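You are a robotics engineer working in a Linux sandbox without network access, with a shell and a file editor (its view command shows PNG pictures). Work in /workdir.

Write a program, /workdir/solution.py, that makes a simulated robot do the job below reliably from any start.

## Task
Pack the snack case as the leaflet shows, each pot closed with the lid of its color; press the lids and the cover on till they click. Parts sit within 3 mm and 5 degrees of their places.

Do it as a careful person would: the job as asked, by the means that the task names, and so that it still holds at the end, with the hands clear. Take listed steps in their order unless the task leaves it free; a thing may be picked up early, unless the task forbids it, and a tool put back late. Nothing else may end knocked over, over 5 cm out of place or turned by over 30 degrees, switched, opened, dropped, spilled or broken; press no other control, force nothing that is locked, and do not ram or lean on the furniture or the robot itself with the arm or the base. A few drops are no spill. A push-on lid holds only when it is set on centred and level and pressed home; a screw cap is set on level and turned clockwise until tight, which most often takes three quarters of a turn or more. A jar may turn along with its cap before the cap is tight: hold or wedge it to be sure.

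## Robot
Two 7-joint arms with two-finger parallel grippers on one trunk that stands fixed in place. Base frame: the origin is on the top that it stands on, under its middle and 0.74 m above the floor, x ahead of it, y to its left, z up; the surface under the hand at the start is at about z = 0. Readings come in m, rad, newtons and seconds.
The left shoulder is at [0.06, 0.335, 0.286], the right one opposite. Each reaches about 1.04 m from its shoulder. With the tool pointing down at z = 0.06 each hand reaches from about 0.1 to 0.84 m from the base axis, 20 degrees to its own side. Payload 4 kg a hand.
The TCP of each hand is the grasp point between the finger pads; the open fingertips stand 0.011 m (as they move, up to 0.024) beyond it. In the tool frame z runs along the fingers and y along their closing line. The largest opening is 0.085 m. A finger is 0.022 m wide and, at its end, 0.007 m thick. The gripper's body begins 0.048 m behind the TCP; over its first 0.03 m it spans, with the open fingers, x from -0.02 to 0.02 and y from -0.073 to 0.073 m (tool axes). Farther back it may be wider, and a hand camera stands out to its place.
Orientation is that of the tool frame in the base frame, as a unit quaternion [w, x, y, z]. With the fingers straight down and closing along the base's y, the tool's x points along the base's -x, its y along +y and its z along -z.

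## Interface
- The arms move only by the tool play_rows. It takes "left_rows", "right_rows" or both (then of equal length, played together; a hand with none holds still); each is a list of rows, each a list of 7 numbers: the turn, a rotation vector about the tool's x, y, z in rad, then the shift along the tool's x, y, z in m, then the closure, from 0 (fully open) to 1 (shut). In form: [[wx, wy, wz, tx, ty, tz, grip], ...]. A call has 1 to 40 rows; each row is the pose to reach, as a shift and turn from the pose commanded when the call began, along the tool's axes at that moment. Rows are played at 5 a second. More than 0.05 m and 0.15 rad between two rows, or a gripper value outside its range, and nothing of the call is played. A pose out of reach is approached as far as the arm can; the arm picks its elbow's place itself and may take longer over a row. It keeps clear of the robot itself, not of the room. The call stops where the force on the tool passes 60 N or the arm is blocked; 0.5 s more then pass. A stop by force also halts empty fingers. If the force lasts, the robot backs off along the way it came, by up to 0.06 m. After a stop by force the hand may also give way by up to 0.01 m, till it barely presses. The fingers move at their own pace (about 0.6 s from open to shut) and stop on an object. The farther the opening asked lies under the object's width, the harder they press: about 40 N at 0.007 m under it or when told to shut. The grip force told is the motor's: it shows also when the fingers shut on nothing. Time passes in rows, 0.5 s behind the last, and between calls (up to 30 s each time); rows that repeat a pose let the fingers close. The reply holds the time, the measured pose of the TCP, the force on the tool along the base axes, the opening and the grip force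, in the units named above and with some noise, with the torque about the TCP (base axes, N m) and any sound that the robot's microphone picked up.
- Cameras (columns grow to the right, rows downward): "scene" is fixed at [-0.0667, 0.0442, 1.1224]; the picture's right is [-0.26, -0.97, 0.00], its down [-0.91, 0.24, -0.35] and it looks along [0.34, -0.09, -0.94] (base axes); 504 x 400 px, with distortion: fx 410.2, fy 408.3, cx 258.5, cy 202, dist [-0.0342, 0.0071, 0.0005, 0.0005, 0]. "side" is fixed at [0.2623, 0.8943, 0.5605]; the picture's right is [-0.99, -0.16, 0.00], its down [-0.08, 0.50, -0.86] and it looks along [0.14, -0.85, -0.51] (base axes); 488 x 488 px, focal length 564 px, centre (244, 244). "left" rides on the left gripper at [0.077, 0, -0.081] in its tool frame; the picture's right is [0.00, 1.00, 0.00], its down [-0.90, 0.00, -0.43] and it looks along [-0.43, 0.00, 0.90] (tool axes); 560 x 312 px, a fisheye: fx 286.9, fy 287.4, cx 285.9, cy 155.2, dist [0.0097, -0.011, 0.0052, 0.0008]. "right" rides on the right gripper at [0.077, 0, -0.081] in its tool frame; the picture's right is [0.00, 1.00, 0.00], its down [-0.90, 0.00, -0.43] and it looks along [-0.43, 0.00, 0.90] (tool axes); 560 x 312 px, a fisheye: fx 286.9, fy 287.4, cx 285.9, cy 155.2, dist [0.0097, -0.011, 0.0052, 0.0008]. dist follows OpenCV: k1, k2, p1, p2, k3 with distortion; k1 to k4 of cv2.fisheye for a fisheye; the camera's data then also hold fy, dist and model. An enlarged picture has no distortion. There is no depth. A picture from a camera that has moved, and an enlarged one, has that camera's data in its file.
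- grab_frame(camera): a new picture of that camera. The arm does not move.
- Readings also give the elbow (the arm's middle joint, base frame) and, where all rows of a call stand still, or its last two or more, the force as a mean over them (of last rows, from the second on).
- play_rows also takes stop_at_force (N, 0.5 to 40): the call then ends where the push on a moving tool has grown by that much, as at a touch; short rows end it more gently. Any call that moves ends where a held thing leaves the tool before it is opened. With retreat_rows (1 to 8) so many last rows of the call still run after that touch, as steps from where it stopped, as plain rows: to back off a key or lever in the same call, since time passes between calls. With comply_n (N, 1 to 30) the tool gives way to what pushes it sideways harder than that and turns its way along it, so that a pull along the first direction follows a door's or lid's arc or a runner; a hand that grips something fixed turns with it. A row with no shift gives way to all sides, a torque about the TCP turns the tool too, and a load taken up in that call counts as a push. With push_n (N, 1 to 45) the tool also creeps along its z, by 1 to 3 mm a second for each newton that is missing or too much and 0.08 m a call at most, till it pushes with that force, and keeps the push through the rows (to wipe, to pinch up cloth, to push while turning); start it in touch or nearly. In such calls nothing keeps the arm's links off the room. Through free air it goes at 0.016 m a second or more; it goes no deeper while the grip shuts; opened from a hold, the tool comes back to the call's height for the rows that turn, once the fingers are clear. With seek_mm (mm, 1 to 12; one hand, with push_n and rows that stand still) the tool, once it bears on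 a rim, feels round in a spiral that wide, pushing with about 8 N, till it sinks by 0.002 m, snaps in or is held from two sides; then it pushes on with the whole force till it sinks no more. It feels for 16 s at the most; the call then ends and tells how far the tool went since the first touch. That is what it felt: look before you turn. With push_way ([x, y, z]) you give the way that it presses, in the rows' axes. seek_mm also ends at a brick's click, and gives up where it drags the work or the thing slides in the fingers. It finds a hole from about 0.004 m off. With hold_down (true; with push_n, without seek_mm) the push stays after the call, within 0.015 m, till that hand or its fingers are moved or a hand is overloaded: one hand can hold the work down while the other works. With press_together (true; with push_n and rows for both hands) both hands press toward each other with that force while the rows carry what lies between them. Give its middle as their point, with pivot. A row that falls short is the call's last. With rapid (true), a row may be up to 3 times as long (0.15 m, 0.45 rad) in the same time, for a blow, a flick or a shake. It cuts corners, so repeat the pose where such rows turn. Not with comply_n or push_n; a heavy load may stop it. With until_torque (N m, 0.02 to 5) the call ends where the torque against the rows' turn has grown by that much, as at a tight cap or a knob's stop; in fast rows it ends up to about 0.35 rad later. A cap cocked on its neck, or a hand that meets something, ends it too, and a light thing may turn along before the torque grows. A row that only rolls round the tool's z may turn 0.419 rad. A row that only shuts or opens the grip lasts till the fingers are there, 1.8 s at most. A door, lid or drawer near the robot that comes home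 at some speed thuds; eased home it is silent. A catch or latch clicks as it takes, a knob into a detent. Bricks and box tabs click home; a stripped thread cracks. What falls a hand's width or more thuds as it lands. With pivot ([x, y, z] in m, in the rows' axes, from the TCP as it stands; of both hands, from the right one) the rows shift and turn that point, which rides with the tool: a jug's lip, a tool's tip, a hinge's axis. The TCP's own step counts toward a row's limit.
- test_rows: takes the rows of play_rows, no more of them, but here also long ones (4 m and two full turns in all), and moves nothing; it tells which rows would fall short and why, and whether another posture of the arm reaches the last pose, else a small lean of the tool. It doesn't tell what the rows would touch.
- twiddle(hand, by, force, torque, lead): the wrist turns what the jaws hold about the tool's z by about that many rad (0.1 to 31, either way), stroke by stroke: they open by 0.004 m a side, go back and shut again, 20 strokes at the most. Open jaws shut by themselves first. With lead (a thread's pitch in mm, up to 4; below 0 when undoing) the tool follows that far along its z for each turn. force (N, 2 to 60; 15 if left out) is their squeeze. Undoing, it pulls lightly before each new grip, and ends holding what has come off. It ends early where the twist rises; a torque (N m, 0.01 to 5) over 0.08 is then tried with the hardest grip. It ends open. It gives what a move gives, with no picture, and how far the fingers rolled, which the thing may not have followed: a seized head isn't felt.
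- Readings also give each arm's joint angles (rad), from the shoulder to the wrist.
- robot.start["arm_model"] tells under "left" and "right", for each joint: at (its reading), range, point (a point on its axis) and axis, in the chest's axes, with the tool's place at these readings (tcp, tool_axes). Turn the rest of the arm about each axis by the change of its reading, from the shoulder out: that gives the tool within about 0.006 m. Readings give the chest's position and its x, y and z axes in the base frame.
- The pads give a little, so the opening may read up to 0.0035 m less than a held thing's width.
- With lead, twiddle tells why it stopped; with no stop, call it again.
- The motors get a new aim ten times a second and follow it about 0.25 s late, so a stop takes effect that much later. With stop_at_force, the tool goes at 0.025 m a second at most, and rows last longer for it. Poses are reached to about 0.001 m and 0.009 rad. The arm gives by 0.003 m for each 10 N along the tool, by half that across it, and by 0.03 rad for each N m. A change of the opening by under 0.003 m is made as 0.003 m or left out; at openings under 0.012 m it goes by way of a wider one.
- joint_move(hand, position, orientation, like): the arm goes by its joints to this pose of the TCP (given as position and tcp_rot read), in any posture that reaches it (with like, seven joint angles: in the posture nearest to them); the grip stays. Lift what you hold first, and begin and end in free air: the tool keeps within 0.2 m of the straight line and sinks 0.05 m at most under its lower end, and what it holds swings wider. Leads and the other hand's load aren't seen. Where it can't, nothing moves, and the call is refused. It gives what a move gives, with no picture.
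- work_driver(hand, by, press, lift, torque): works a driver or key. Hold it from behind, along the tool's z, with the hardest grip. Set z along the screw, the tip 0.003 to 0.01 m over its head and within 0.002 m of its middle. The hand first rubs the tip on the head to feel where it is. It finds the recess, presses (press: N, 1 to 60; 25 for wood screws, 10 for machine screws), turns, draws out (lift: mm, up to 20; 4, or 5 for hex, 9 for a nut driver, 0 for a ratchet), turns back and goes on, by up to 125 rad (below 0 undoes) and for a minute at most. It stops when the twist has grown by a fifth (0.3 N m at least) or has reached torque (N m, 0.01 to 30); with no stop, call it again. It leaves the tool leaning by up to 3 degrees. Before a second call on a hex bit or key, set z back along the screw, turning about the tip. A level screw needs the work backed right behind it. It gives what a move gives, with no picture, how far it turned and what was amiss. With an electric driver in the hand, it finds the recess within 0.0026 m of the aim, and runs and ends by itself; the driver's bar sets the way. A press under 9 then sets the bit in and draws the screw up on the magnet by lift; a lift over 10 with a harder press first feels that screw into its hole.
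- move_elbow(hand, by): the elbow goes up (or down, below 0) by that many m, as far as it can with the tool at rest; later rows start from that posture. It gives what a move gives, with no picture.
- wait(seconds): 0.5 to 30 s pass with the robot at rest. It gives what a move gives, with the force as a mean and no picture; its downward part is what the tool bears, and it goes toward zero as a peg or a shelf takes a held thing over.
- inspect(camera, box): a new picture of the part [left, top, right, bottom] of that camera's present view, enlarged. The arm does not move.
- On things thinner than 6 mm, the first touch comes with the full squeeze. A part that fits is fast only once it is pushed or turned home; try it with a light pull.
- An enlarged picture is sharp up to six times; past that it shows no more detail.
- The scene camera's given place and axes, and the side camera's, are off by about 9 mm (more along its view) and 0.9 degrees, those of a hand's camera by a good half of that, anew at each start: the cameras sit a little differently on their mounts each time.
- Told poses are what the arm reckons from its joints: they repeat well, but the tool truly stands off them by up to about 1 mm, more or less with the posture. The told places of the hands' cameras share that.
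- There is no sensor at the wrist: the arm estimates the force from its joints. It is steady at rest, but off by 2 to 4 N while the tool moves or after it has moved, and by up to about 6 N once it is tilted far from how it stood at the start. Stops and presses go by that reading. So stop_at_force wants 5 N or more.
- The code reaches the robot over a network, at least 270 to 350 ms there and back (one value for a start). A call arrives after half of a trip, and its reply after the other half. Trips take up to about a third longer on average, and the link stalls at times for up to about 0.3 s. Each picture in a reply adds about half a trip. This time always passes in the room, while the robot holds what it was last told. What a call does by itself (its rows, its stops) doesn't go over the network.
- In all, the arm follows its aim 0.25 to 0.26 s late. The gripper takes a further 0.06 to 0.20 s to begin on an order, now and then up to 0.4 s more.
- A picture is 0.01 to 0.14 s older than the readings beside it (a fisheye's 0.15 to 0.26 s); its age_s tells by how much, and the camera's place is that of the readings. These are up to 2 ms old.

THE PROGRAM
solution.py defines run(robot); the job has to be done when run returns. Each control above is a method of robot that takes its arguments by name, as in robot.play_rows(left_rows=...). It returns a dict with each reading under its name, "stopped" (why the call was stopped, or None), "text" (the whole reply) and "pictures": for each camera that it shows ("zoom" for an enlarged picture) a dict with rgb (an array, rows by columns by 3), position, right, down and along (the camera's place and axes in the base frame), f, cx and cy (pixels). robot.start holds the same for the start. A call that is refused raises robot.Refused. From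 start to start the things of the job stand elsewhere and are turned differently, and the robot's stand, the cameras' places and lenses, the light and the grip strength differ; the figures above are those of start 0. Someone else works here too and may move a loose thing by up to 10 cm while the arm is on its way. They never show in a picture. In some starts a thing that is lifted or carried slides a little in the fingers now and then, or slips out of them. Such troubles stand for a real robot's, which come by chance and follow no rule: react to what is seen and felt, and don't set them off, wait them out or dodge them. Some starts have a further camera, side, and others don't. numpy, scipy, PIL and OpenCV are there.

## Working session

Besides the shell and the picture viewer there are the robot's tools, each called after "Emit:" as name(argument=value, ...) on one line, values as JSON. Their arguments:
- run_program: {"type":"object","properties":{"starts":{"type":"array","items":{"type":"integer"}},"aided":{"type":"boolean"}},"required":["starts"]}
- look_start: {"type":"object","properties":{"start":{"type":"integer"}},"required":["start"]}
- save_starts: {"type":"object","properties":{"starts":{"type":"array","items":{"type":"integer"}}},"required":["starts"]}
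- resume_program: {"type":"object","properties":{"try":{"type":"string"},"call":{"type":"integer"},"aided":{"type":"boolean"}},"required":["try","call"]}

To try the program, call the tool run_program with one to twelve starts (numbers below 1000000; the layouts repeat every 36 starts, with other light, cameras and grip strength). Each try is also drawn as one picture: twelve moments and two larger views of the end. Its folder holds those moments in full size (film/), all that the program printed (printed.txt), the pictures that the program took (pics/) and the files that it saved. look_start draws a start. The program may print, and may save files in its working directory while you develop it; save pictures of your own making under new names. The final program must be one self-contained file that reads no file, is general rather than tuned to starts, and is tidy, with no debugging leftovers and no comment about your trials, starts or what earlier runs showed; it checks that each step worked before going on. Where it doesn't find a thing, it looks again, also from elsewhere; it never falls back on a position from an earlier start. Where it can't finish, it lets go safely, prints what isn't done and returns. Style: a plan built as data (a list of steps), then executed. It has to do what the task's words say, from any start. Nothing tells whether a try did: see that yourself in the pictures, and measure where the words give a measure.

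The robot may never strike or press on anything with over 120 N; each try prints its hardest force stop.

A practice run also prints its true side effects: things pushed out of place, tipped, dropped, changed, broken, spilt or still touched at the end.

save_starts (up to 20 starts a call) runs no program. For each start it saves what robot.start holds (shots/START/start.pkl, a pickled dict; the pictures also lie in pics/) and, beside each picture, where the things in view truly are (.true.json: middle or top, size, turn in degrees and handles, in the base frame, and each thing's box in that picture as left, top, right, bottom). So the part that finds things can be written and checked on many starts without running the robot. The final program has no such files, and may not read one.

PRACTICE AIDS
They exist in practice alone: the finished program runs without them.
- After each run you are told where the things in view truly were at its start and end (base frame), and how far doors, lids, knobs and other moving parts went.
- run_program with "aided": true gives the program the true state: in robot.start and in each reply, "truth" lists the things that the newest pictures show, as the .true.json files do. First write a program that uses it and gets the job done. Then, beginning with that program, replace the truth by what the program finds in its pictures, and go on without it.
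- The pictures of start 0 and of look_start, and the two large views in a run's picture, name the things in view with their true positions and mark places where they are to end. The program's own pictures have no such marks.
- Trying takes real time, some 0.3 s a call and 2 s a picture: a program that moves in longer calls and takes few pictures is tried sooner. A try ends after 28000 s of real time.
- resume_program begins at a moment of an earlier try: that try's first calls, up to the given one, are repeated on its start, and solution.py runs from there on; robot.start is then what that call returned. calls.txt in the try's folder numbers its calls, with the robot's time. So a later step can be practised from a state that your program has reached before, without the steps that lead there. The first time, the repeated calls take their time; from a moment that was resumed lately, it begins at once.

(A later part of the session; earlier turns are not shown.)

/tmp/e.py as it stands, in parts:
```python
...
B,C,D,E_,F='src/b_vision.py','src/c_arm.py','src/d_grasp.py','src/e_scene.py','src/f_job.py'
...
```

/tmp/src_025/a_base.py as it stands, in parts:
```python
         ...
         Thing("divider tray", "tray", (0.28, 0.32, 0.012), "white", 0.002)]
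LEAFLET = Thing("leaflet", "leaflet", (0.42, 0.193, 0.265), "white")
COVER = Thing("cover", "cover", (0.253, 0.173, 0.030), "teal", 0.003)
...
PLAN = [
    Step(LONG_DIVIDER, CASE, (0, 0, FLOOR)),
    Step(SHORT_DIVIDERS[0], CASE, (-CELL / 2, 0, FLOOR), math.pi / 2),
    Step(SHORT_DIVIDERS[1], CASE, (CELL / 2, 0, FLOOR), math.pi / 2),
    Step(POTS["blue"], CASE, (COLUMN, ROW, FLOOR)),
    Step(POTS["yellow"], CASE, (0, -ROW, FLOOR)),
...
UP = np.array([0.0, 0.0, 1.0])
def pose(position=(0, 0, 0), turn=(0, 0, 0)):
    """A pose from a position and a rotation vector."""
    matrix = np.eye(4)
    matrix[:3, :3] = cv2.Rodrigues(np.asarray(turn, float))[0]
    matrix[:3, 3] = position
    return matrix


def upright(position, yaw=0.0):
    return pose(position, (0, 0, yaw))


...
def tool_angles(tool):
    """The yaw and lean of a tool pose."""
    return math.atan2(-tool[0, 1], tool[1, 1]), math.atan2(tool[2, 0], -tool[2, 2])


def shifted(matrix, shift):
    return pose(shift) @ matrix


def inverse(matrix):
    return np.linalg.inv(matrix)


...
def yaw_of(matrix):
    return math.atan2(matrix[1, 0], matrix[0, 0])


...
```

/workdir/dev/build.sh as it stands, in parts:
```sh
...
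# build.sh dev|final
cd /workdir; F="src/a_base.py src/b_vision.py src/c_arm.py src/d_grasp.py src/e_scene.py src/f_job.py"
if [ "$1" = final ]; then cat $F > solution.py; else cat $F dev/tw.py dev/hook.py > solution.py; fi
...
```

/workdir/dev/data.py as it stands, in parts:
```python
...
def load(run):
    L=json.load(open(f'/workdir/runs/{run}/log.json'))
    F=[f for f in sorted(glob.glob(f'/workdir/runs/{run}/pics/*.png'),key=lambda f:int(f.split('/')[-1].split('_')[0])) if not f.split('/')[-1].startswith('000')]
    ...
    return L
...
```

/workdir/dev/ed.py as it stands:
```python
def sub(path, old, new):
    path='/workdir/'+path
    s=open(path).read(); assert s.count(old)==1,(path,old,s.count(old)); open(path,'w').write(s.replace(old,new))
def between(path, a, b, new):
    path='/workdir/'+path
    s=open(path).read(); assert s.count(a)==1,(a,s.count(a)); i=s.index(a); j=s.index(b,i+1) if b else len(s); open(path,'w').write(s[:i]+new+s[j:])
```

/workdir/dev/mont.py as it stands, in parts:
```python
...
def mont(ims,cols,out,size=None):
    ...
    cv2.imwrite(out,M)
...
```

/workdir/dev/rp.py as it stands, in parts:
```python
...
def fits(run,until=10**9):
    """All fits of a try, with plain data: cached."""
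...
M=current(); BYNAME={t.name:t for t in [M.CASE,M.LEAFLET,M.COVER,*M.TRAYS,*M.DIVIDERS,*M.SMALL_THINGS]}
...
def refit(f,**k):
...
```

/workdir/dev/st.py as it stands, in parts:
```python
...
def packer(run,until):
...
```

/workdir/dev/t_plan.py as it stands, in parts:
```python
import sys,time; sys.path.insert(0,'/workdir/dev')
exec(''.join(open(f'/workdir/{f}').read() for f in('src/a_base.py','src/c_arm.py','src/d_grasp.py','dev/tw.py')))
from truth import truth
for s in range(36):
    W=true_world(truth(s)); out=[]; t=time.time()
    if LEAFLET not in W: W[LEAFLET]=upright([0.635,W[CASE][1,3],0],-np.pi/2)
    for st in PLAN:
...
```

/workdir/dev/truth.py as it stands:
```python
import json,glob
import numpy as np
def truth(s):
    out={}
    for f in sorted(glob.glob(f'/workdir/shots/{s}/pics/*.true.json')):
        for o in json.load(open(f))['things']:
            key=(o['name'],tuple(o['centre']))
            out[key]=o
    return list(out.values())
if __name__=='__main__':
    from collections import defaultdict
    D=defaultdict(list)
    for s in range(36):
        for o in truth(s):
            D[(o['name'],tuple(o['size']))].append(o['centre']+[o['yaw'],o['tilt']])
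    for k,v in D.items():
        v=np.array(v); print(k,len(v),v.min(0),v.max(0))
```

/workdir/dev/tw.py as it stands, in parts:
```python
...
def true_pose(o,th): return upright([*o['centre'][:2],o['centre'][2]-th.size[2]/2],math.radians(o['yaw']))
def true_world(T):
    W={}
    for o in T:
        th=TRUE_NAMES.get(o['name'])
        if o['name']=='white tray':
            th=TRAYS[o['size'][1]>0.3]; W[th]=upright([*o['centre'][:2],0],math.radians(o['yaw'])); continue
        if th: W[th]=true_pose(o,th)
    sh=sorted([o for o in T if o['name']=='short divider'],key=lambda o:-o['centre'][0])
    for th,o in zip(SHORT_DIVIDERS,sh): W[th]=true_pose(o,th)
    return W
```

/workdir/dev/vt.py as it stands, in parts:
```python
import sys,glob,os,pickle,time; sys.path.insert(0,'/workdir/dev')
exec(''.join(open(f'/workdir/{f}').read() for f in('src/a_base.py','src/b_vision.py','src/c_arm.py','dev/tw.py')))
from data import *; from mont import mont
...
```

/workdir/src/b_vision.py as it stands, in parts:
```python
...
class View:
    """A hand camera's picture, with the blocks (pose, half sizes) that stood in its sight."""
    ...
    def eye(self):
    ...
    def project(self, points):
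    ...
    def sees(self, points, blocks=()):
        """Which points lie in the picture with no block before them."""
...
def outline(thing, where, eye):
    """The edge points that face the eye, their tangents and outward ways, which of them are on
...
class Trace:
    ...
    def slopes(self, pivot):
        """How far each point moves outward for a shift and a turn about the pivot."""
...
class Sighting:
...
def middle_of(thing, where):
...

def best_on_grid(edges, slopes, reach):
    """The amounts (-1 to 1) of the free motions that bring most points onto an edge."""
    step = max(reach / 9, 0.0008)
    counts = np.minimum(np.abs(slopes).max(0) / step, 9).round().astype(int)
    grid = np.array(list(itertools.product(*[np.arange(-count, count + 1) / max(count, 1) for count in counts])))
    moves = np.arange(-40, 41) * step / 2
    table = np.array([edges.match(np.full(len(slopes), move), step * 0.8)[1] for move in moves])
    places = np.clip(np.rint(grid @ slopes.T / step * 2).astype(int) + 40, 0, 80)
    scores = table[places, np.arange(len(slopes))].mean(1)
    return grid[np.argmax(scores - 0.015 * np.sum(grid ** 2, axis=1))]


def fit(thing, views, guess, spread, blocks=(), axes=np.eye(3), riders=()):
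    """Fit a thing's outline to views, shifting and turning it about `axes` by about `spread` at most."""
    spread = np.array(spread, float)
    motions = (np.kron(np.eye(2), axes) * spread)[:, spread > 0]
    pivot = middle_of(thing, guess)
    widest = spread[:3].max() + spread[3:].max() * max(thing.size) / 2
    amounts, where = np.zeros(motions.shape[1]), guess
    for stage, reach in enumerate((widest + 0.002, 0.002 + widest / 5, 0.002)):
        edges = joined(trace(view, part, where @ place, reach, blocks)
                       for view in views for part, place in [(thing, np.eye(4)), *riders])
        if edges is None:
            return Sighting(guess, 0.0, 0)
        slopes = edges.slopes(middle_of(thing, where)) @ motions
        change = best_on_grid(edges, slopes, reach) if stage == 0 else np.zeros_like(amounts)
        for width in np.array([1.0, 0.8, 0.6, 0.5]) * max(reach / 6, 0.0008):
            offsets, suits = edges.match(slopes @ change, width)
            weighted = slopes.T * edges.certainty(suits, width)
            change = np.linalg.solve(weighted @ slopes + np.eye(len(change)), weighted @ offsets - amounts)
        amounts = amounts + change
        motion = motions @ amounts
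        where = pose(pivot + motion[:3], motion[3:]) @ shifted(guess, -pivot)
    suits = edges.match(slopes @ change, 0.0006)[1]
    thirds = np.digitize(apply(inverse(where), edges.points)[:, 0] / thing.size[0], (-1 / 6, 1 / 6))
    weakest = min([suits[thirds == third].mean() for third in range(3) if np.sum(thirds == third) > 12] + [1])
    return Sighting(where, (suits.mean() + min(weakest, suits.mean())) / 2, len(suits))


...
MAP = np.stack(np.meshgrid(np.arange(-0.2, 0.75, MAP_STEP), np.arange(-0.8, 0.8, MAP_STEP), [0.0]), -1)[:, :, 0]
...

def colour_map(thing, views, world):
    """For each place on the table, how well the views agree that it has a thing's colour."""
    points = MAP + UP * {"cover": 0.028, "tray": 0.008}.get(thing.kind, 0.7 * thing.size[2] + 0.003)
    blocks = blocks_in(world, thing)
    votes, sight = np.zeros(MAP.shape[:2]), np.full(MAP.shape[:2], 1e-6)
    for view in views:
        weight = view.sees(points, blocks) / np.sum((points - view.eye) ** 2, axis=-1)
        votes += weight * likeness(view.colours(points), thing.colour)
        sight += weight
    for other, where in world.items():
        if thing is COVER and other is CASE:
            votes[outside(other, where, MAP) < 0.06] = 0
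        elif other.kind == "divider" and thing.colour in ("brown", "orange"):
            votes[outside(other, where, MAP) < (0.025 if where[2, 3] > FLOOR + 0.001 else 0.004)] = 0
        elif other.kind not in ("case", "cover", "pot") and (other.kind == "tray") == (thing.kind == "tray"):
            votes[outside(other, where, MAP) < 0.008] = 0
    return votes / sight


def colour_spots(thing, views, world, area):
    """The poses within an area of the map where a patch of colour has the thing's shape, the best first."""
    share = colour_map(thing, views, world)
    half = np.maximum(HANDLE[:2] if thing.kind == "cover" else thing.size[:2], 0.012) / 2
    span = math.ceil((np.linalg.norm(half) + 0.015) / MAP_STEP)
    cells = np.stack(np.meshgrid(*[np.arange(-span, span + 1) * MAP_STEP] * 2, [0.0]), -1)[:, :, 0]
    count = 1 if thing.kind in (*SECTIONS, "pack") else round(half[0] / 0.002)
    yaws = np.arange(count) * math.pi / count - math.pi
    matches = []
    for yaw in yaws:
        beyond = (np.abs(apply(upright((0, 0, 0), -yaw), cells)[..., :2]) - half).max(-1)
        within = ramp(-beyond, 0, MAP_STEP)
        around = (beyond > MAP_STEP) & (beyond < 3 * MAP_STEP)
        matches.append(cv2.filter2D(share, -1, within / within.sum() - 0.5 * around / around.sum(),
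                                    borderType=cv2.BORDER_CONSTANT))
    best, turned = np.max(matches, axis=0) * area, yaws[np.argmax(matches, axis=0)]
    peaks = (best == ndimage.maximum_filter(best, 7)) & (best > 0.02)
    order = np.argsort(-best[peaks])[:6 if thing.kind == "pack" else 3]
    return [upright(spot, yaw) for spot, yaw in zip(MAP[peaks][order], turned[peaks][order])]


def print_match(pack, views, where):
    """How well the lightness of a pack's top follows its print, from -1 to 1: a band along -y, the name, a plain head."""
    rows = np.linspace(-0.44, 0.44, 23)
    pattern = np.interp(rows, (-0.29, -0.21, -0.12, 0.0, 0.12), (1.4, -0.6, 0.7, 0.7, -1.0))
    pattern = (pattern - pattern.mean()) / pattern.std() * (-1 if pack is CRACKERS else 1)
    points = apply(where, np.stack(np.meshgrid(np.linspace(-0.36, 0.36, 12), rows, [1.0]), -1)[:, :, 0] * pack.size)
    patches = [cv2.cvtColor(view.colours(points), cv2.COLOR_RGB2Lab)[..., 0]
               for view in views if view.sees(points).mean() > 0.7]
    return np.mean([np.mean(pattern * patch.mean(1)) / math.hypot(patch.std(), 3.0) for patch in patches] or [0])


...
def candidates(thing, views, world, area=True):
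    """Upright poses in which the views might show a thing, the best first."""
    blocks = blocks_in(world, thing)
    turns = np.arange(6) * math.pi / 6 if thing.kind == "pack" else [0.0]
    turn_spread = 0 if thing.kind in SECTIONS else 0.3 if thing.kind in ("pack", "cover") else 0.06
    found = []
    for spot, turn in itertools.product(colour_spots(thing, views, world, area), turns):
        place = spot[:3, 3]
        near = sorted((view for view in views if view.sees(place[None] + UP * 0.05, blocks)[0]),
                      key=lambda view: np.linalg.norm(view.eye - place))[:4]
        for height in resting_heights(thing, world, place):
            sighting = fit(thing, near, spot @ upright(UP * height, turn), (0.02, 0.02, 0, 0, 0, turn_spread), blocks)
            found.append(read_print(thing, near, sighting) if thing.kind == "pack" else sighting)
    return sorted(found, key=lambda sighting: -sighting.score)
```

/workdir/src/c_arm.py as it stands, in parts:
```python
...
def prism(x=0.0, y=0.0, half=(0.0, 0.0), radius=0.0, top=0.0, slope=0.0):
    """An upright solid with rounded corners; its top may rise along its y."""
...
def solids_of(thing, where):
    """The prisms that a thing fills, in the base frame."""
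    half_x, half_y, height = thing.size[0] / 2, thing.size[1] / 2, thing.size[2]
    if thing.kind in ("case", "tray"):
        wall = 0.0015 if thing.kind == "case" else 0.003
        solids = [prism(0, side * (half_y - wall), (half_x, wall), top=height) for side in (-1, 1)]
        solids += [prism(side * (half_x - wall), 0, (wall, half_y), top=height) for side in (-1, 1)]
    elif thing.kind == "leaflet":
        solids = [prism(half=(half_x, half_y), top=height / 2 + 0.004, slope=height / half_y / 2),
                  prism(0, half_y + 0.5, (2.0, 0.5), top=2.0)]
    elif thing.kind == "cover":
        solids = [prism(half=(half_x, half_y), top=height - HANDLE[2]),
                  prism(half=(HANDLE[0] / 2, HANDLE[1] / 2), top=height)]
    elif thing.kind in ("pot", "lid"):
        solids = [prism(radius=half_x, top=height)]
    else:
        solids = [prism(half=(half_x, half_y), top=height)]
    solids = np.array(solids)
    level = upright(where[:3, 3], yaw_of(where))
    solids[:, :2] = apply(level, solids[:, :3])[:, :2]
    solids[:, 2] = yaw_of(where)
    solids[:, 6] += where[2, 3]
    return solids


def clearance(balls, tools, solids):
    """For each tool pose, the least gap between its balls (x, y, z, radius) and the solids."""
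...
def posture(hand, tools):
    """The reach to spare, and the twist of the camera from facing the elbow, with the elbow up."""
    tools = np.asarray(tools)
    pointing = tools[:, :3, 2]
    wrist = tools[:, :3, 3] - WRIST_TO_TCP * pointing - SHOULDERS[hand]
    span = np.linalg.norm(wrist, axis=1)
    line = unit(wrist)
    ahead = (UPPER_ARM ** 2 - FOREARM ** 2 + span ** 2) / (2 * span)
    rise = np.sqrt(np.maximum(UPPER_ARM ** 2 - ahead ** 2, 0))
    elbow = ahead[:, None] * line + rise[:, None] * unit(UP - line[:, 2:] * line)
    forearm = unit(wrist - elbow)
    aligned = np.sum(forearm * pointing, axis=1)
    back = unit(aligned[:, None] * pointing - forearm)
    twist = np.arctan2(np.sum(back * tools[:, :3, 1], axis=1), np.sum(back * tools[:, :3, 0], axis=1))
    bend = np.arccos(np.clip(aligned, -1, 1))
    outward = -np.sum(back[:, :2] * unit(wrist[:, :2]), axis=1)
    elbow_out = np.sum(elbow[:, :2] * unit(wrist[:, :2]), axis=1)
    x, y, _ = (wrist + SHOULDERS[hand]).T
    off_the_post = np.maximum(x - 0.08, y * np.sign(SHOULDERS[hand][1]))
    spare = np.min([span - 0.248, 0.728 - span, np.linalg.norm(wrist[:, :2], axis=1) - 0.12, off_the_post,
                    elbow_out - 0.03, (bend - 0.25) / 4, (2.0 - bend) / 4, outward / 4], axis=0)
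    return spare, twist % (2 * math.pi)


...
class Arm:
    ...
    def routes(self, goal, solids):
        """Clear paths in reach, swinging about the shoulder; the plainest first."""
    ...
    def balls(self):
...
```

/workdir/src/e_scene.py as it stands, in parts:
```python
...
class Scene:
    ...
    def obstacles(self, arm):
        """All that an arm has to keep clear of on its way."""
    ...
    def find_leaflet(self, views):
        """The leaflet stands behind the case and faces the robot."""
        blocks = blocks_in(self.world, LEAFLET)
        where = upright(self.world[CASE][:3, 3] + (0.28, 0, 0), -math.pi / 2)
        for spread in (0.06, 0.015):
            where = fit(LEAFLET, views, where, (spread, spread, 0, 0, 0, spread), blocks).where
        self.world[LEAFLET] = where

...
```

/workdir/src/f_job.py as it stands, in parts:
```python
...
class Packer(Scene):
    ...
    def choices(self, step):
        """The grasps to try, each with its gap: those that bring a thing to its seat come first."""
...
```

View /workdir/runs/026_start11/film.png

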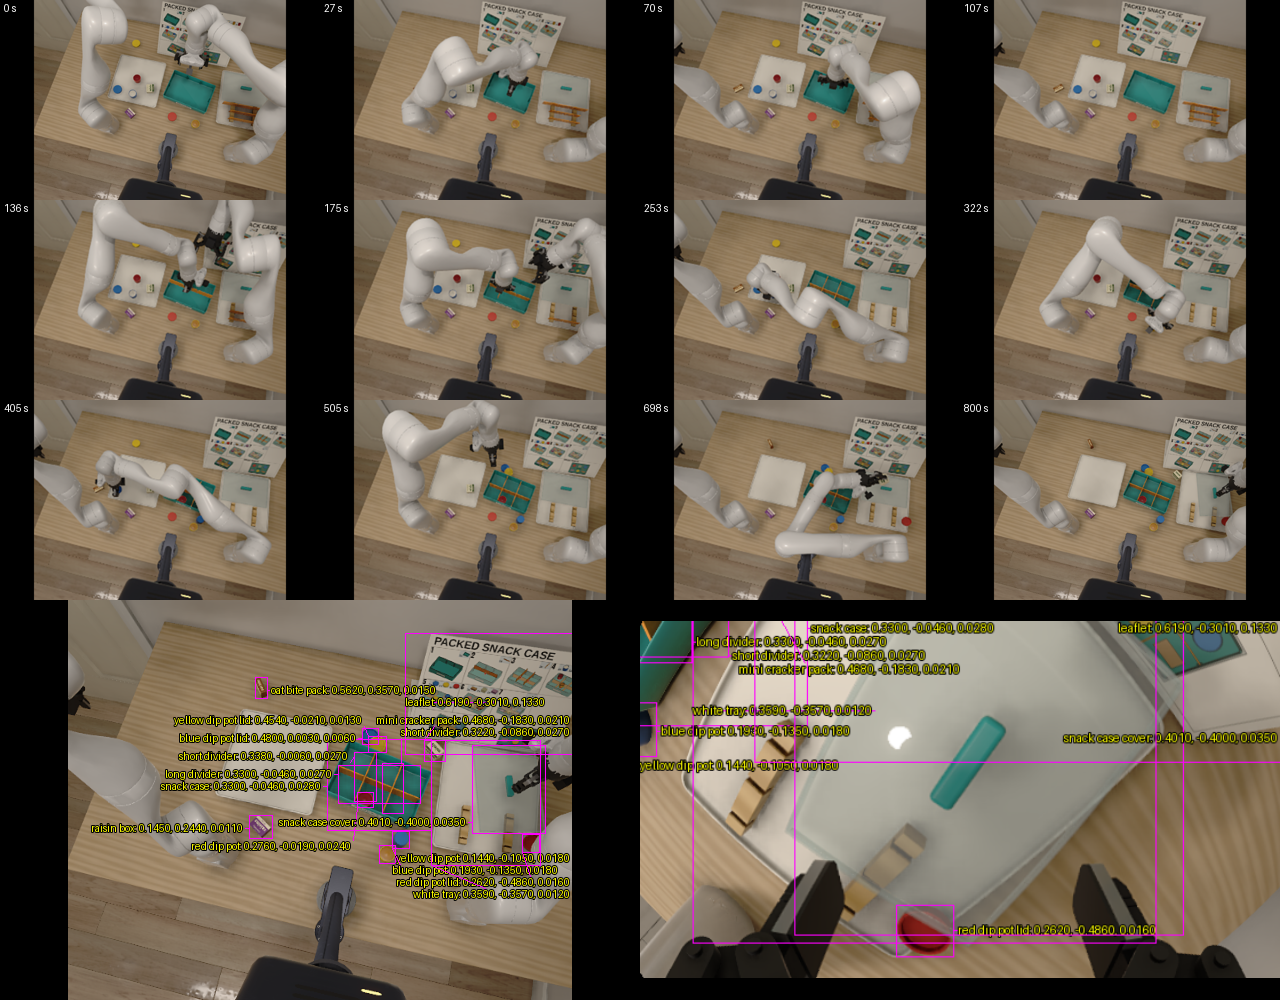

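```bash
cd /workdir && cat > dev/a.py <<'EOF'
import pickle,numpy as np
for s in (0,4,7,11,12):
    D=pickle.load(open(f'/workdir/runs/026_start{s}/drops.pkl','rb'))
    print(s,' | '.join(f"{d['thing'][:10]} {len(d['views'])}v t{d['truth'] and d['truth']['tilt']} z{d['truth'] and round(1000*d['truth']['centre'][2])}" for d in D))
    print('   leaflet',[[o['centre'][1] for o in d['all'] if o['name']=='leaflet'] for d in D]) if s==11 else 0
print(D[0]['truth'])
from truth import truth
for s,n in((6,'mini cracker pack'),(31,'oat bite pack'),(33,'raisin box')): print([(o['centre'],o['yaw']) for o in truth(s) if o['name']==n])
EOF
cd dev; python3 a.py; grep -h -A0 'Setback\|Error' ../runs/026_start*/out.txt | sort | uniq -c
```

```text
0 blue pot 5v t0 z24 | yellow pot 5v t87 z20 | red pot 5v t180 z18 | yellow lid 5v t165 z17 | red lid 5v t153 z16 | oat bite p 5v t22 z24 | cracker pa 5v t18 z69 | raisin box 5v t0 z17 | cover 5v t18 z60
4 blue pot 5v t87 z25 | red pot 5v t180 z18 | blue lid 5v t180 z12 | yellow lid 0v tNone zNone | red lid 5v t180 z12 | oat bite p 5v t14 z17 | cracker pa 5v t169 z25 | raisin box 5v t47 z36 | cover 5v t14 z47
7 blue pot 5v t0 z23 | yellow pot 5v t87 z26 | red pot 5v t180 z34 | blue lid 5v t180 z12 | yellow lid 5v t180 z12 | red lid 5v t180 z12 | oat bite p 1v t0 z10 | cracker pa 5v t163 z27 | raisin box 5v t10 z21 | long divid 5v t97 z12 | first shor 5v t90 z2 | second sho 5v t92 z53 | cover 5v t5 z67
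11 blue pot 5v t180 z18 | red pot 5v t0 z24 | blue lid 5v tNone zNone | yellow lid 5v t161 z13 | red lid 5v t168 z16 | oat bite p 5v t90 z15 | cracker pa 5v t90 z21 | cover 5v t5 z35
   leaflet [[], [], [], [-0.301], [-0.301], [], [-0.301], [-0.301]]
12 blue pot 5v t19 z28 | yellow pot 5v t89 z25 | red pot 5v t87 z20 | blue lid 5v t180 z6 | yellow lid 5v t0 z11 | raisin box 5v t90 z24 | long divid 5v t85 z11 | first shor 5v t90 z12 | second sho 5v t89 z9 | cover 5v t3 z66
{'name': 'blue dip pot', 'centre': [0.41, 0.074, 0.028], 'size': [0.042, 0.042, 0.036], 'yaw': -1.0, 'tilt': 19, 'foot_top_z': [0.004, 0.052]}
[([0.068, 0.223, 0.015], 70.0)]
[([0.039, 0.109, 0.01], 107.0)]
[([0.041, 0.133, 0.011], -106.0)]
      2     raise Setback("it has shifted")
      3     raise Setback("no hand can take it")
      2     raise Setback(f"the {thing.name} is not where it was")
      6 --
      2 <run_path>.Setback: it has shifted
      3 <run_path>.Setback: no hand can take it
      2 <run_path>.Setback: the yellow pot is not where it was
```

```bash
cd /workdir/runs/026_start11 && ls; ls film pics | head -40 | tr '\n' ' '; head -32 calls.txt | cut -c1-160; cd ../../dev; python3 - <<'EOF'
import glob,cv2,os
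from mont import mont
fs=sorted([f for f in glob.glob('/workdir/runs/026_start11/pics/*.png') if not os.path.basename(f).startswith('000')],key=lambda f:int(os.path.basename(f).split('_')[0]))[:12]
mont([cv2.resize(cv2.imread(f),None,fx=.55,fy=.55) for f in fs],4,'view/m.png')
EOF
```

```text
calls.txt
drops.pkl
film
film.png
out.txt
pics
printed.txt
solution.py
film: 00_0s.png 01_27s.png 02_70s.png 03_107s.png 04_136s.png 05_175s.png 06_253s.png 07_322s.png 08_405s.png 09_505s.png 10_698s.png 11_800s.png  pics: 000_left.json 000_left.png 000_right.json 000_right.png 000_scene.json 000_scene.png 000_side.json 000_side.png 007_left.json 007_left.png 011_left.json 011_left.png 015_left.json 015_left.png 018_left.json 018_left.png 022_left.json 022_left.png 026_left.json 026_left.png 029_left.json 029_left.png 037_right.json 037_right.png 041_right.json 1 0.2 s test_rows
2 0.6 s test_rows
3 9.2 s play_rows
4 9.6 s test_rows
5 13.6 s play_rows
6 14.0 s grab_frame
7 14.6 s test_rows
8 17.6 s play_rows
9 18.0 s grab_frame
10 18.7 s test_rows
11 21.6 s play_rows
12 22.0 s grab_frame
13 23.1 s test_rows
14 25.7 s play_rows
15 26.1 s grab_frame
16 26.7 s test_rows
17 30.7 s play_rows
18 31.1 s grab_frame
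19 31.6 s test_rows
20 35.7 s play_rows
21 36.0 s grab_frame
22 36.6 s test_rows
23 40.6 s play_rows
24 41.0 s grab_frame
25 41.6 s test_rows
26 42.0 s test_rows
27 50.7 s play_rows
28 51.0 s test_rows
29 53.3 s play_rows
30 53.8 s grab_frame
31 54.3 s test_rows
32 57.2 s play_rows
```

View /workdir/dev/view/m.png

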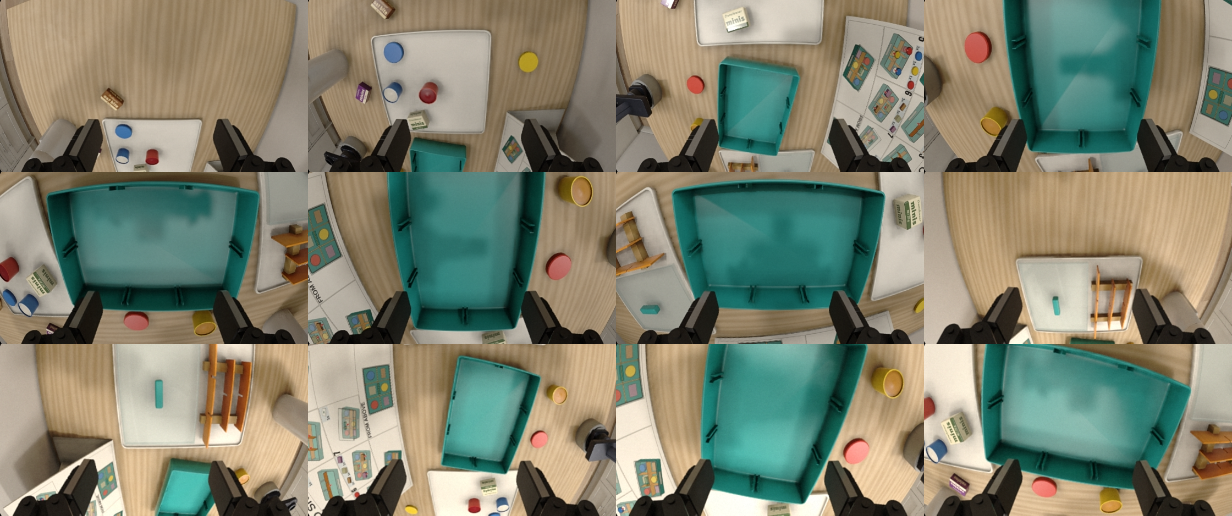

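```bash
cd /workdir/dev && cat > a.py <<'EOF'
from rp import *
from truth import truth
for s in (0,4,7,11,12):
    D=pickle.load(open(f'/workdir/runs/026_start{s}/drops.pkl','rb')); w=D[0]['world']['leaflet']
    print(s,1000*w[:2,3],round(np.degrees(M.yaw_of(w))),[(o['centre'],o['yaw']) for o in truth(s) if o['name']=='leaflet'])
for p in sorted(glob.glob('/workdir/runs/02[15]*/fits.pkl')):
    run=p.split('/')[-2]; F=[f for f in fits(run) if f['thing']=='leaflet']; o=[o for o in truth(int(run.split('start')[1])) if o['name']=='leaflet']
    if o: print(run,[(1000*(f['where'][:2,3]-o[0]['centre'][:2])).round().tolist()+[round(np.degrees(M.yaw_of(f['where']))-o[0]['yaw']),round(f['score'],2)] for f in F[1::2]])
mont([cv2.imread(f'/workdir/runs/026_start11/film/{n}.png') for n in('04_136s','05_175s')],2,'view/m.png')
EOF
python3 a.py
```

```text
0 [639.2 -84.4] -90 [([0.635, -0.09, 0.133], -90.0)]
4 [ 647.1 -172.6] -88 [([0.643, -0.178, 0.133], -88.0)]
7 [ 640.8 -105.1] -89 [([0.637, -0.114, 0.133], -89.0)]
11 [639.5 -23.9] -90 [([0.636, -0.024, 0.133], -90.0)]
12 [638.8 -98.6] -92 [([0.635, -0.104, 0.133], -92.0)]
021_start3 [[3.0, -18.0, 0, np.float64(0.58)], [6.0, 15.0, 0, np.float64(0.46)]]
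021_start6 [[5.0, -20.0, 0, np.float64(0.38)], [4.0, 1.0, 0, np.float64(0.42)]]
021_start7 [[-1.0, -18.0, 0, np.float64(0.3)], [4.0, 9.0, 0, np.float64(0.48)]]
025_start14 [[6.0, -9.0, 0, np.float64(0.48)], [5.0, 20.0, -1, np.float64(0.34)]]
025_start17 [[2.0, -15.0, 0, np.float64(0.34)], [4.0, -1.0, 0, np.float64(0.33)]]
025_start2 [[-4.0, -10.0, 0, np.float64(0.51)], [4.0, 13.0, 1, np.float64(0.41)]]
025_start25 [[5.0, -15.0, 0, np.float64(0.46)], [5.0, 6.0, 0, np.float64(0.42)]]
025_start3 [[3.0, -18.0, 0, np.float64(0.58)], [5.0, 7.0, 0, np.float64(0.45)]]
025_start32 [[4.0, -10.0, 0, np.float64(0.58)], [3.0, 8.0, 0, np.float64(0.45)]]
025_start5 [[7.0, 14.0, 0, np.float64(0.43)], [4.0, 5.0, 0, np.float64(0.37)]]
025_start6 [[5.0, -20.0, 0, np.float64(0.39)], [4.0, 0.0, 0, np.float64(0.44)]]
025_start8 [[6.0, -9.0, 0, np.float64(0.46)], [4.0, 0.0, 0, np.float64(0.35)]]
025_start9 [[9.0, -8.0, 0, np.float64(0.38)], [4.0, 0.0, -1, np.float64(0.44)]]
```

View /workdir/dev/view/m.png

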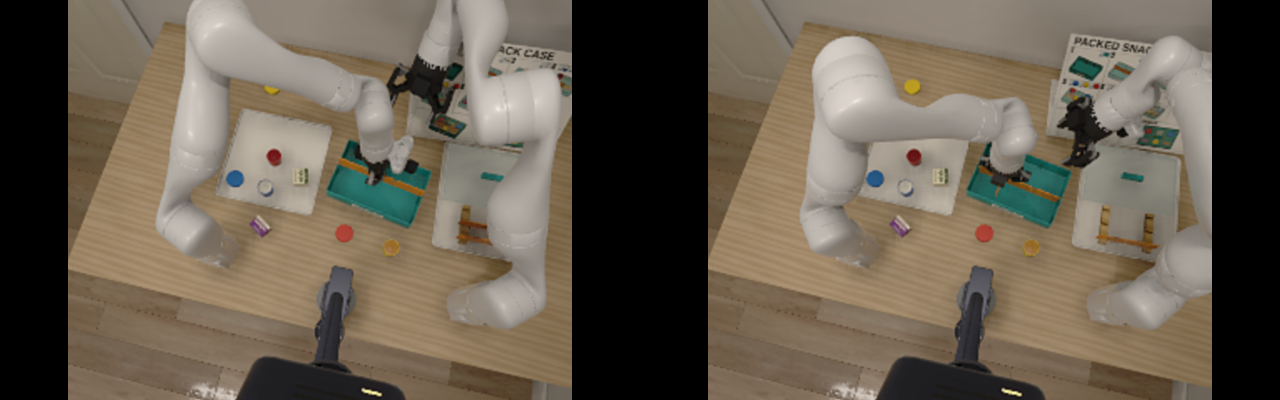

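```bash
cd /workdir/dev && cat > a.py <<'EOF'
from st import *
from truth import truth
np.set_printoptions(precision=3)
def fresh(s):
    p=packer('025_start8',355); p.closed=set(); p.world=M.true_world(truth(s)); return p
if __name__=='__main__':
    p=fresh(11); st=M.PLAN[0]; g,gap=next(p.choices(st)); arm=p.arms[g.hand=='right']; arm.opening=0.019; arm.reply=dict(arm.reply,left_grip_width=0.085)
    tool=p.world[st.thing]@M.inverse(g.grip); path=next(arm.routes(M.shifted(tool,M.UP*M.HOVER),p.obstacles(arm)))
    c=M.clearance(arm.balls(),path,M.solids_of(M.LEAFLET,p.world[M.LEAFLET]))
    print(g.hand)
    for t,k in list(zip(path,c))[7:18]: print(t[:3,3],np.round(M.tool_angles(t),2),round(1000*k))
    print([o for o in truth(11) if o['name']=='leaflet'])
EOF
python3 a.py; sed -n '48,62p' ../runs/026_start11/calls.txt | tr '\n' ';'; grep -n ' 1[01][0-9]\.\| 12[0-9]\.' ../runs/026_start11/calls.txt | cut -d: -f2 | tr '\n' ';'
```

```text
left
[0.502 0.467 0.207] [-2.67  0.06] 140
[0.528 0.412 0.201] [-2.82  0.07] 111
[0.548 0.352 0.195] [-2.98  0.08] 89
[0.563 0.289 0.189] [-3.14  0.09] 74
[0.572 0.222 0.182] [2.99 0.09] 58
[0.574 0.152 0.176] [2.84 0.1 ] 47
[0.569 0.082 0.17 ] [2.68 0.11] 43
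[0.557 0.011 0.164] [2.52 0.12] 45
[ 0.536 -0.059  0.158] [2.37 0.13] 54
[ 0.508 -0.126  0.152] [2.21 0.14] 70
[ 0.471 -0.191  0.146] [2.06 0.15] 94
[{'name': 'leaflet', 'centre': [0.636, -0.024, 0.133], 'size': [0.42, 0.193, 0.265], 'yaw': -90.0, 'tilt': 0, 'foot_top_z': [0.0, 0.265], 'box': [20, 75, 185, 267]}]
48 79.8 s grab_frame;49 80.5 s test_rows;50 80.9 s test_rows;51 89.4 s play_rows;52 107.5 s test_rows;53 115.2 s play_rows;54 115.5 s grab_frame;55 119.7 s play_rows;56 120.0 s grab_frame;57 121.5 s play_rows;58 123.4 s play_rows;59 123.8 s test_rows;60 127.7 s play_rows;61 128.1 s test_rows;62 132.3 s play_rows;52 107.5 s test_rows;53 115.2 s play_rows;54 115.5 s grab_frame;55 119.7 s play_rows;56 120.0 s grab_frame;57 121.5 s play_rows;58 123.4 s play_rows;59 123.8 s test_rows;60 127.7 s play_rows;61 128.1 s test_rows;
```

```bash
cd /workdir/dev && cat > e.py <<'EOF'
from ed import *
sub('src/a_base.py','(0.42, 0.193, 0.265)','(0.42, 0.153, 0.265)')
sub('src/e_scene.py','+ (0.28, 0, 0), -math.pi / 2)','+ (0.26, 0, 0), -math.pi / 2)')
sub('src/c_arm.py','''prism(half=(half_x, half_y), top=height / 2 + 0.004, slope=height / half_y / 2),
                  prism(0, half_y + 0.5, (2.0, 0.5), top=2.0)]''','''prism(0, 0.02, (half_x + 0.01, half_y + 0.025), top=height / 2 + 0.05, slope=height / half_y / 2),
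                  prism(0, half_y + 0.54, (2.0, 0.5), top=2.0)]     # the wall behind it''')
sub('src/c_arm.py','x - 0.08, y *','x - 0.01, y *')
sub('dev/tw.py','''        if th: W[th]=true_pose(o,th)
''','''        if th: W[th]=true_pose(o,th)
        if th is LEAFLET: W[th]=W[th]@pose((0,-0.02,0))
''')
sub('dev/t_plan.py','upright([0.635,','upright([0.615,')
sub('dev/t_plan.py','for s in range(36):','for s in map(int,sys.argv[1:]):')
EOF
python3 e.py; cat > a.py <<'EOF'
from rp import *
from truth import truth
for p in sorted(glob.glob('/workdir/runs/02[15]*/fits.pkl'))[::2]:
    run=p.split('/')[-2]; F=[f for f in fits(run) if f['thing']=='leaflet']; o=[o for o in truth(int(run.split('start')[1])) if o['name']=='leaflet']
    if not o: continue
    out=[]
    for f in F[0::2]:
        w=M.shifted(f['guess'],(-0.02,0,0))
        for sp in (0.06,0.015): s=refit(f,guess=w,spread=(sp,sp,0,0,0,sp)); w=s.where
        out.append((1000*(w[:2,3]-o[0]['centre'][:2])).round().tolist()+[round(np.degrees(M.yaw_of(w))-o[0]['yaw']),round(float(s.score),2)])
    print(run,out)
ims=[]
for f in sorted(glob.glob('/workdir/runs/026_start10/pics/*t.json'))[2:]:
    j=json.load(open(f)); im=cv2.imread(f[:-5]+'.png'); V=M.View(dict(j,rgb=im[...,::-1]),np.eye(4),np.ones(3),[])
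    P=np.array([[0.201,-0.073,0.02]])
    if V.sees(P)[0]:
        c=V.project(P)[0].astype(int); x=int(np.clip(c[0]-40,0,480)); y=int(np.clip(c[1]-40,0,232)); t=cv2.resize(im[y:y+80,x:x+80],None,fx=2,fy=2,interpolation=cv2.INTER_CUBIC)
        w=M.upright((0.201,-0.073,0),np.radians(137)); s=M.fit(M.OAT_BITE,[V],w,(0.02,0.02,0,0,0,0.1))
        cv2.putText(t,f"{os.path.basename(f)[:5]} {s.score:.2f} {M.print_match(M.OAT_BITE,[V],s.where):.2f}",(2,12),0,0.4,(0,0,255),1); ims.append(t)
mont(ims,8,'view/m.png')
EOF
python3 a.py
```

```text
021_start3 [[-17.0, -16.0, 0, 0.58], [-14.0, 6.0, 0, 0.55]]
021_start7 [[-22.0, -12.0, 0, 0.31], [-15.0, 4.0, 0, 0.51]]
025_start14 [[-14.0, -5.0, 0, 0.51], [-16.0, 8.0, 0, 0.4]]
025_start2 [[-24.0, -8.0, 0, 0.51], [-15.0, 5.0, 1, 0.45]]
025_start3 [[-17.0, -16.0, 0, 0.58], [-14.0, 5.0, 0, 0.52]]
025_start5 [[-12.0, 2.0, 0, 0.47], [-16.0, 3.0, -1, 0.46]]
025_start8 [[-14.0, -8.0, 0, 0.49], [-16.0, -8.0, 0, 0.42]]
```

View /workdir/dev/view/m.png

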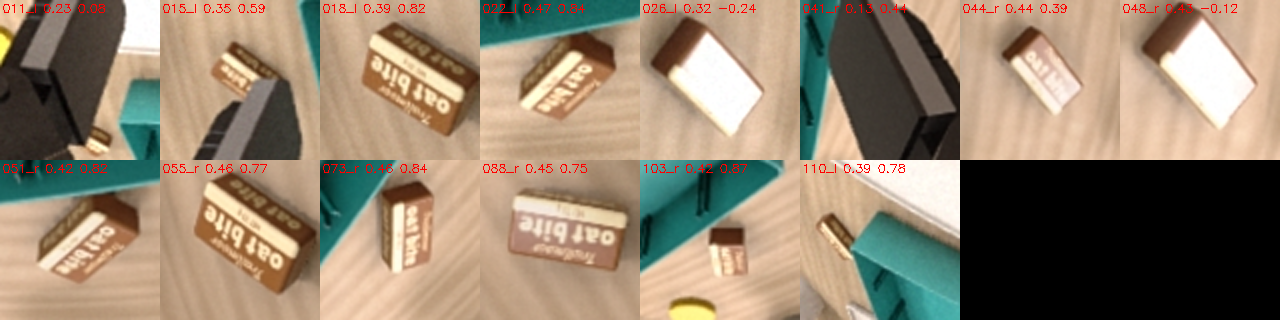

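```bash
cd /workdir/dev && cat > e.py <<'EOF'
from ed import *
sub('src/b_vision.py','return np.mean([np.mean(pattern * patch.mean(1)) / math.hypot(patch.std(), 3.0) for patch in patches] or [0])','return max([np.mean(pattern * patch.mean(1)) / math.hypot(patch.std(), 3.0) for patch in patches] or [0])')
EOF
python3 e.py; cat > dr.py <<'EOF'
from rp import *
def mkview(d):
    V=M.View.__new__(M.View); V.__dict__.update(d); V.rgb=np.float32(d['rgb']/255); return V
def samples(pat='02[6-9]_start*',kinds=None):
    for p in sorted(glob.glob(f'/workdir/runs/{pat}/drops.pkl')):
        for i,d in enumerate(pickle.load(open(p,'rb'))):
            th=BYNAME[d['thing']]
            if d['truth'] is None or len(d['views'])<3 or (kinds and th.kind not in kinds): continue
            W={BYNAME[k]:w for k,w in d['world'].items()}
            if 'start11' in p: W[M.LEAFLET]=M.upright((0.6,-0.3,0),-1.5)
            yield p.split('/')[-2][-7:].replace('_start','').replace('start','')+f'.{i}',th,[mkview(v) for v in d['views']],W,d['truth'],d
def crop(V,c,th,where=None,blocks=(),size=130,text=''):
    r=max(th.size)*0.75+0.005; px=r/np.linalg.norm(np.array(c)-V.eye)*V.focal[0]; uv=V.project(np.array([c]))[0]; k=size/2/px
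    A=np.array([[k,0,size/2-k*uv[0]],[0,k,size/2-k*uv[1]]]); im=cv2.warpAffine((V.rgb[...,::-1]*255).astype(np.uint8),A,(size,size),flags=cv2.INTER_CUBIC)
    if where is not None:
        P,t,o,cn,_=M.outline(th,where,V.eye); seen=V.sees(P,blocks)
        for q,s in zip(V.project(P)@A[:,:2].T+A[:,2],seen):
            if s and np.abs(q).max()<1000: cv2.circle(im,(int(q[0]*16),int(q[1]*16)),8,(0,255,0),-1,cv2.LINE_AA,4)
    cv2.putText(im,text,(2,11),0,0.38,(255,0,255),1); return im
EOF
cat > a.py <<'EOF'
from dr import *
ims=[]
for n,th,V,W,o,d in samples():
    ims+=[crop(v,o['centre'],th,size=118,text=f"{n} t{o['tilt']}" if k==0 else '') for k,v in enumerate((V[1],V[3]))]
mont(ims,12,'view/m.png')
EOF
python3 a.py
```

```text
(no output)
```

View /workdir/dev/view/m.png

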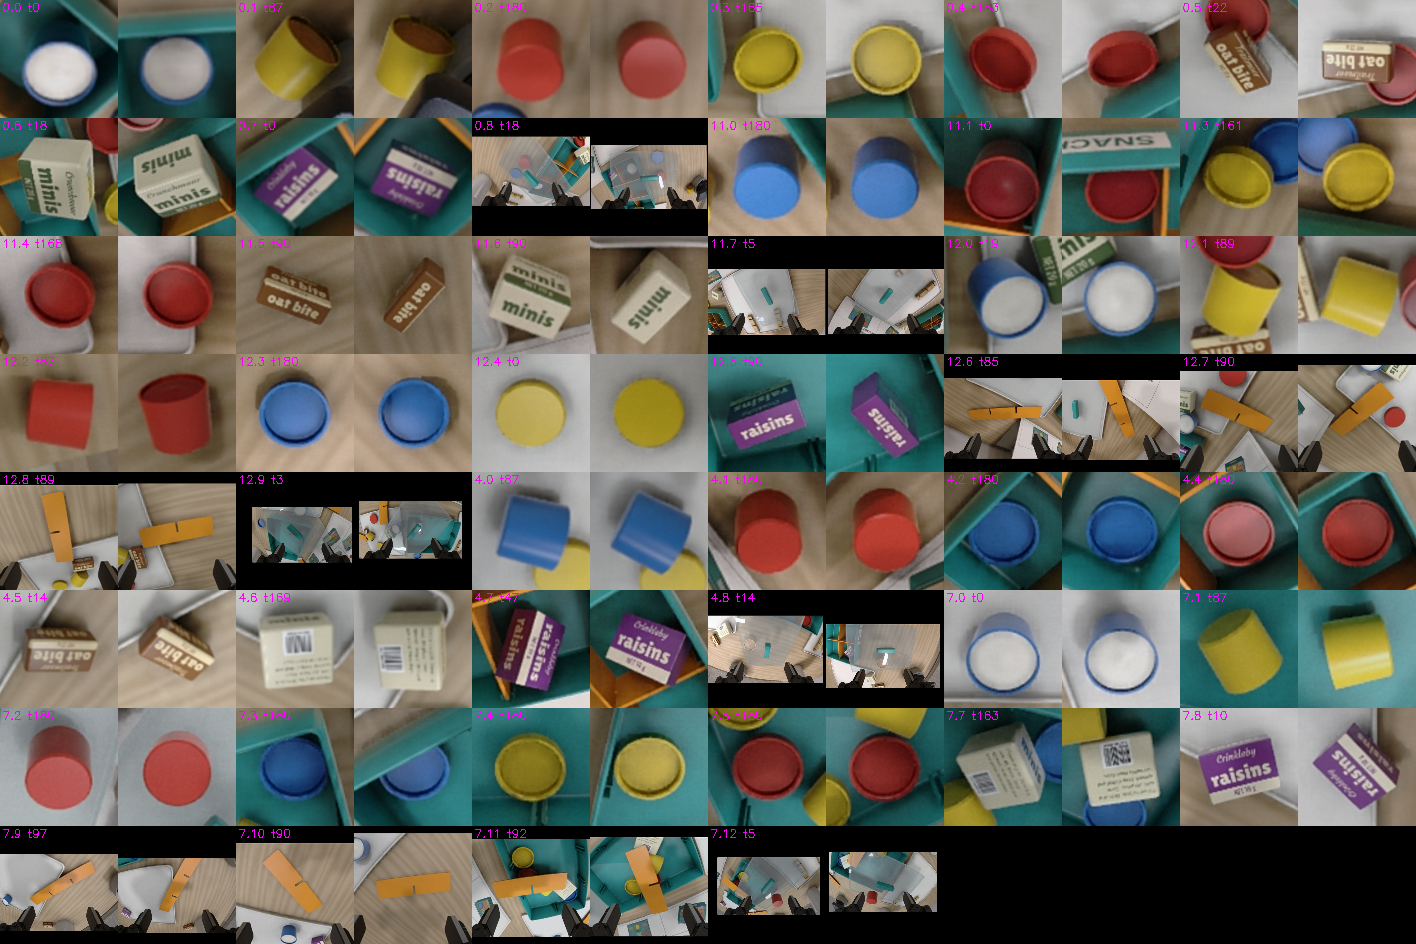

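```bash
cd /workdir/dev && cat > e.py <<'EOF'
from ed import *
between('src/b_vision.py','''def best_on_grid(''','''def fit(''','''def best_on_grid(edges, slopes, reach):
    """The amounts (-1 to 1) of the free motions that bring most points onto an edge."""
    step = max(reach / 9, 0.0008)
    counts = np.minimum(np.abs(slopes).max(0) / step, 9).round().astype(int)
    moves = np.arange(-40, 41) * step / 2
    table = np.array([edges.match(np.full(len(slopes), move), step * 0.8)[1] for move in moves])
    best = np.zeros(len(counts))
    for varied in [range(4)] if len(counts) < 5 else [range(3), range(3, 6), range(3)]:
        grid = np.array(list(itertools.product(*[
            np.arange(-count, count + 1) / max(count, 1) if index in varied else [best[index]]
            for index, count in enumerate(counts)])))
        places = np.clip(np.rint(grid @ slopes.T / step * 2).astype(int) + 40, 0, 80)
        scores = table[places, np.arange(len(slopes))].mean(1)
        best = grid[np.argmax(scores - 0.015 * np.sum(grid ** 2, axis=1))]
    return best


''')
sub('src/b_vision.py','''def colour_map(thing, views, world):
    """For each place on the table, how well the views agree that it has a thing's colour."""
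    points = MAP + UP * {"cover": 0.028, "tray": 0.008}.get(thing.kind, 0.7 * thing.size[2] + 0.003)
''','''def colour_map(thing, views, world, lift):
    """For each place so high over the table, how well the views agree that it has a thing's colour."""
    points = MAP + UP * (lift + {"cover": 0.028, "tray": 0.008}.get(thing.kind, 0.7 * thing.size[2] + 0.003))
''')
sub('src/b_vision.py','''def colour_spots(thing, views, world, area):
    """The poses within an area of the map where a patch of colour has the thing's shape, the best first."""
    share = colour_map(thing, views, world)
''','''def colour_spots(thing, views, world, area, lift=0.0):
    """Sightings within an area of the map where a patch of colour has the thing's shape, the best first."""
    share = colour_map(thing, views, world, lift)
''')
sub('src/b_vision.py','''    return [upright(spot, yaw) for spot, yaw in zip(MAP[peaks][order], turned[peaks][order])]''',
'''    return [Sighting(upright(spot + UP * lift, yaw), match, 0)
            for spot, yaw, match in zip(MAP[peaks][order], turned[peaks][order], best[peaks][order])]''')
sub('src/b_vision.py','''        place = spot[:3, 3]
''','''        place = spot.where[:3, 3]
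''')
sub('src/b_vision.py','''spot @ upright(UP * height, turn), (0.02''','''spot.where @ upright(UP * height, turn), (0.02''')
EOF
python3 e.py; cat > a.py <<'EOF'
from dr import *
for n,th,V,W,o,d in samples():
    c=np.array(o['centre']); area=np.linalg.norm(M.MAP[...,:2]-c[:2],axis=-1)<0.06
    out=[]
    for lift in (-0.02,0,0.02,0.04,0.06):
        S=M.colour_spots(th,V[1:4],W,area,lift)
        out.append((S[0].score,M.middle_of(th,S[0].where)-c) if S else (0,c*0))
    k=np.argmax([q[0] for q in out]); print(n,th.name[:10],o['tilt'],' '.join('%2d'%(100*q[0]) for q in out),(1000*out[k][1]).round(),end=' | ' if int(n.split('.')[1])%2 else '\n')
EOF
OMP_NUM_THREADS=1 python3 a.py
```

```text
0.0 blue pot 0 17 15 18 16 14 [ 1.  0. 14.]
0.1 yellow pot 87 68 78 68 38 24 [ 3.  1. -2.] | 0.2 red pot 180 74 76 54 31 20 [0. 3. 0.]
0.3 yellow lid 165 65 79 72 46 22 [ -1.  -3. -12.] | 0.4 red lid 153 67 76 63 43 23 [  1.  -1. -10.]
0.5 oat bite p 22 19 17 13  9  5 [ 18.  -1. -34.] | 0.6 cracker pa 18 13 13 13 15 15 [  1. -18.   6.]
0.7 raisin box 0 52 53 46 26 13 [ 6. -5. -6.] | 0.8 cover 18 11  3  4  0  0 [-55.  -2. -65.]
11.0 blue pot 180 81 77 64 48 31 [ -8.  -5. -20.]
11.1 red pot 0 68 74 66 45 25 [-1. -6. -6.] | 11.3 yellow lid 161 66 79 63 39 25 [ 1.  1. -8.] | 11.4 red lid 168 76 82 70 52 36 [ -2.   1. -10.]
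11.5 oat bite p 90 34 33 27 13 11 [  3.   3. -25.] | 11.6 cracker pa 90  7  9  9  5  5 [ 2.  3. -6.]
11.7 cover 5 50 72 88 43 32 [-1.  0.  0.] | 12.0 blue pot 19 28 25 22 12 12 [ -5.  -4. -30.]
12.1 yellow pot 89 76 78 64 39 20 [ 1. -4. -7.] | 12.2 red pot 87 80 80 56 29 17 [  0.   0. -22.]
12.3 blue lid 180 75 77 59 38 20 [ 2. -2. -1.] | 12.4 yellow lid 0 74 78 64 41 28 [-2. -2. -6.]
12.5 raisin box 90 26 40 46 33 12 [ 1. -3.  7.] | 12.6 long divid 85 75 67 43 44 47 [  9.  10. -10.]
12.7 first shor 90 78 70 47 44 43 [ -3.  11. -11.] | 12.8 second sho 89 77 69 55 45 42 [-11.  -1.  -8.]
12.9 cover 3  0  0  0  0  0 [0. 0. 0.] | 4.0 blue pot 87 63 74 69 53 36 [ 3. -3. -7.]
4.1 red pot 180 74 79 55 28 19 [-2.  1.  0.] | 4.2 blue lid 180 84 85 67 45 23 [ 0.  1. -7.]
4.4 red lid 180 69 78 66 45 25 [-1.  2. -7.]
4.5 oat bite p 14 14 14 12 12 10 [ -9.  -5. -27.] | 4.6 cracker pa 169  0  0  0  0  0 [0. 0. 0.]
4.7 raisin box 47 36 43 41 34 21 [ -3.  13. -25.] | 4.8 cover 14 27 41 80 62 30 [ -6.  -2. -12.]
7.0 blue pot 0 21 21 15 10 12 [  1.   6. -25.]
7.1 yellow pot 87 60 73 60 34 17 [ 2.  3. -8.] | 7.2 red pot 180 67 80 73 47 30 [ -3.  -3. -16.]
7.3 blue lid 180 80 83 64 43 21 [-2.  1. -7.] | 7.4 yellow lid 180 62 70 58 36 17 [ 2. -1. -7.]
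7.5 red lid 180 69 73 61 40 23 [ 2.  2. -7.] | 7.7 cracker pa 163 10 10  8  8  5 [-11. -12. -32.] | 7.8 raisin box 10 30 39 36 25 13 [ -1.  -7. -10.]
7.9 long divid 97 71 64 56 44 32 [ 13.   1. -11.] | 7.10 first shor 90 71 65 42 42 39 [ 8.  4. -1.]
7.11 second sho 92 40 38 46 35 18 [  2. -13. -12.] | 7.12 cover 5  7  2  0  0  0 [ 16. -57. -72.]
```

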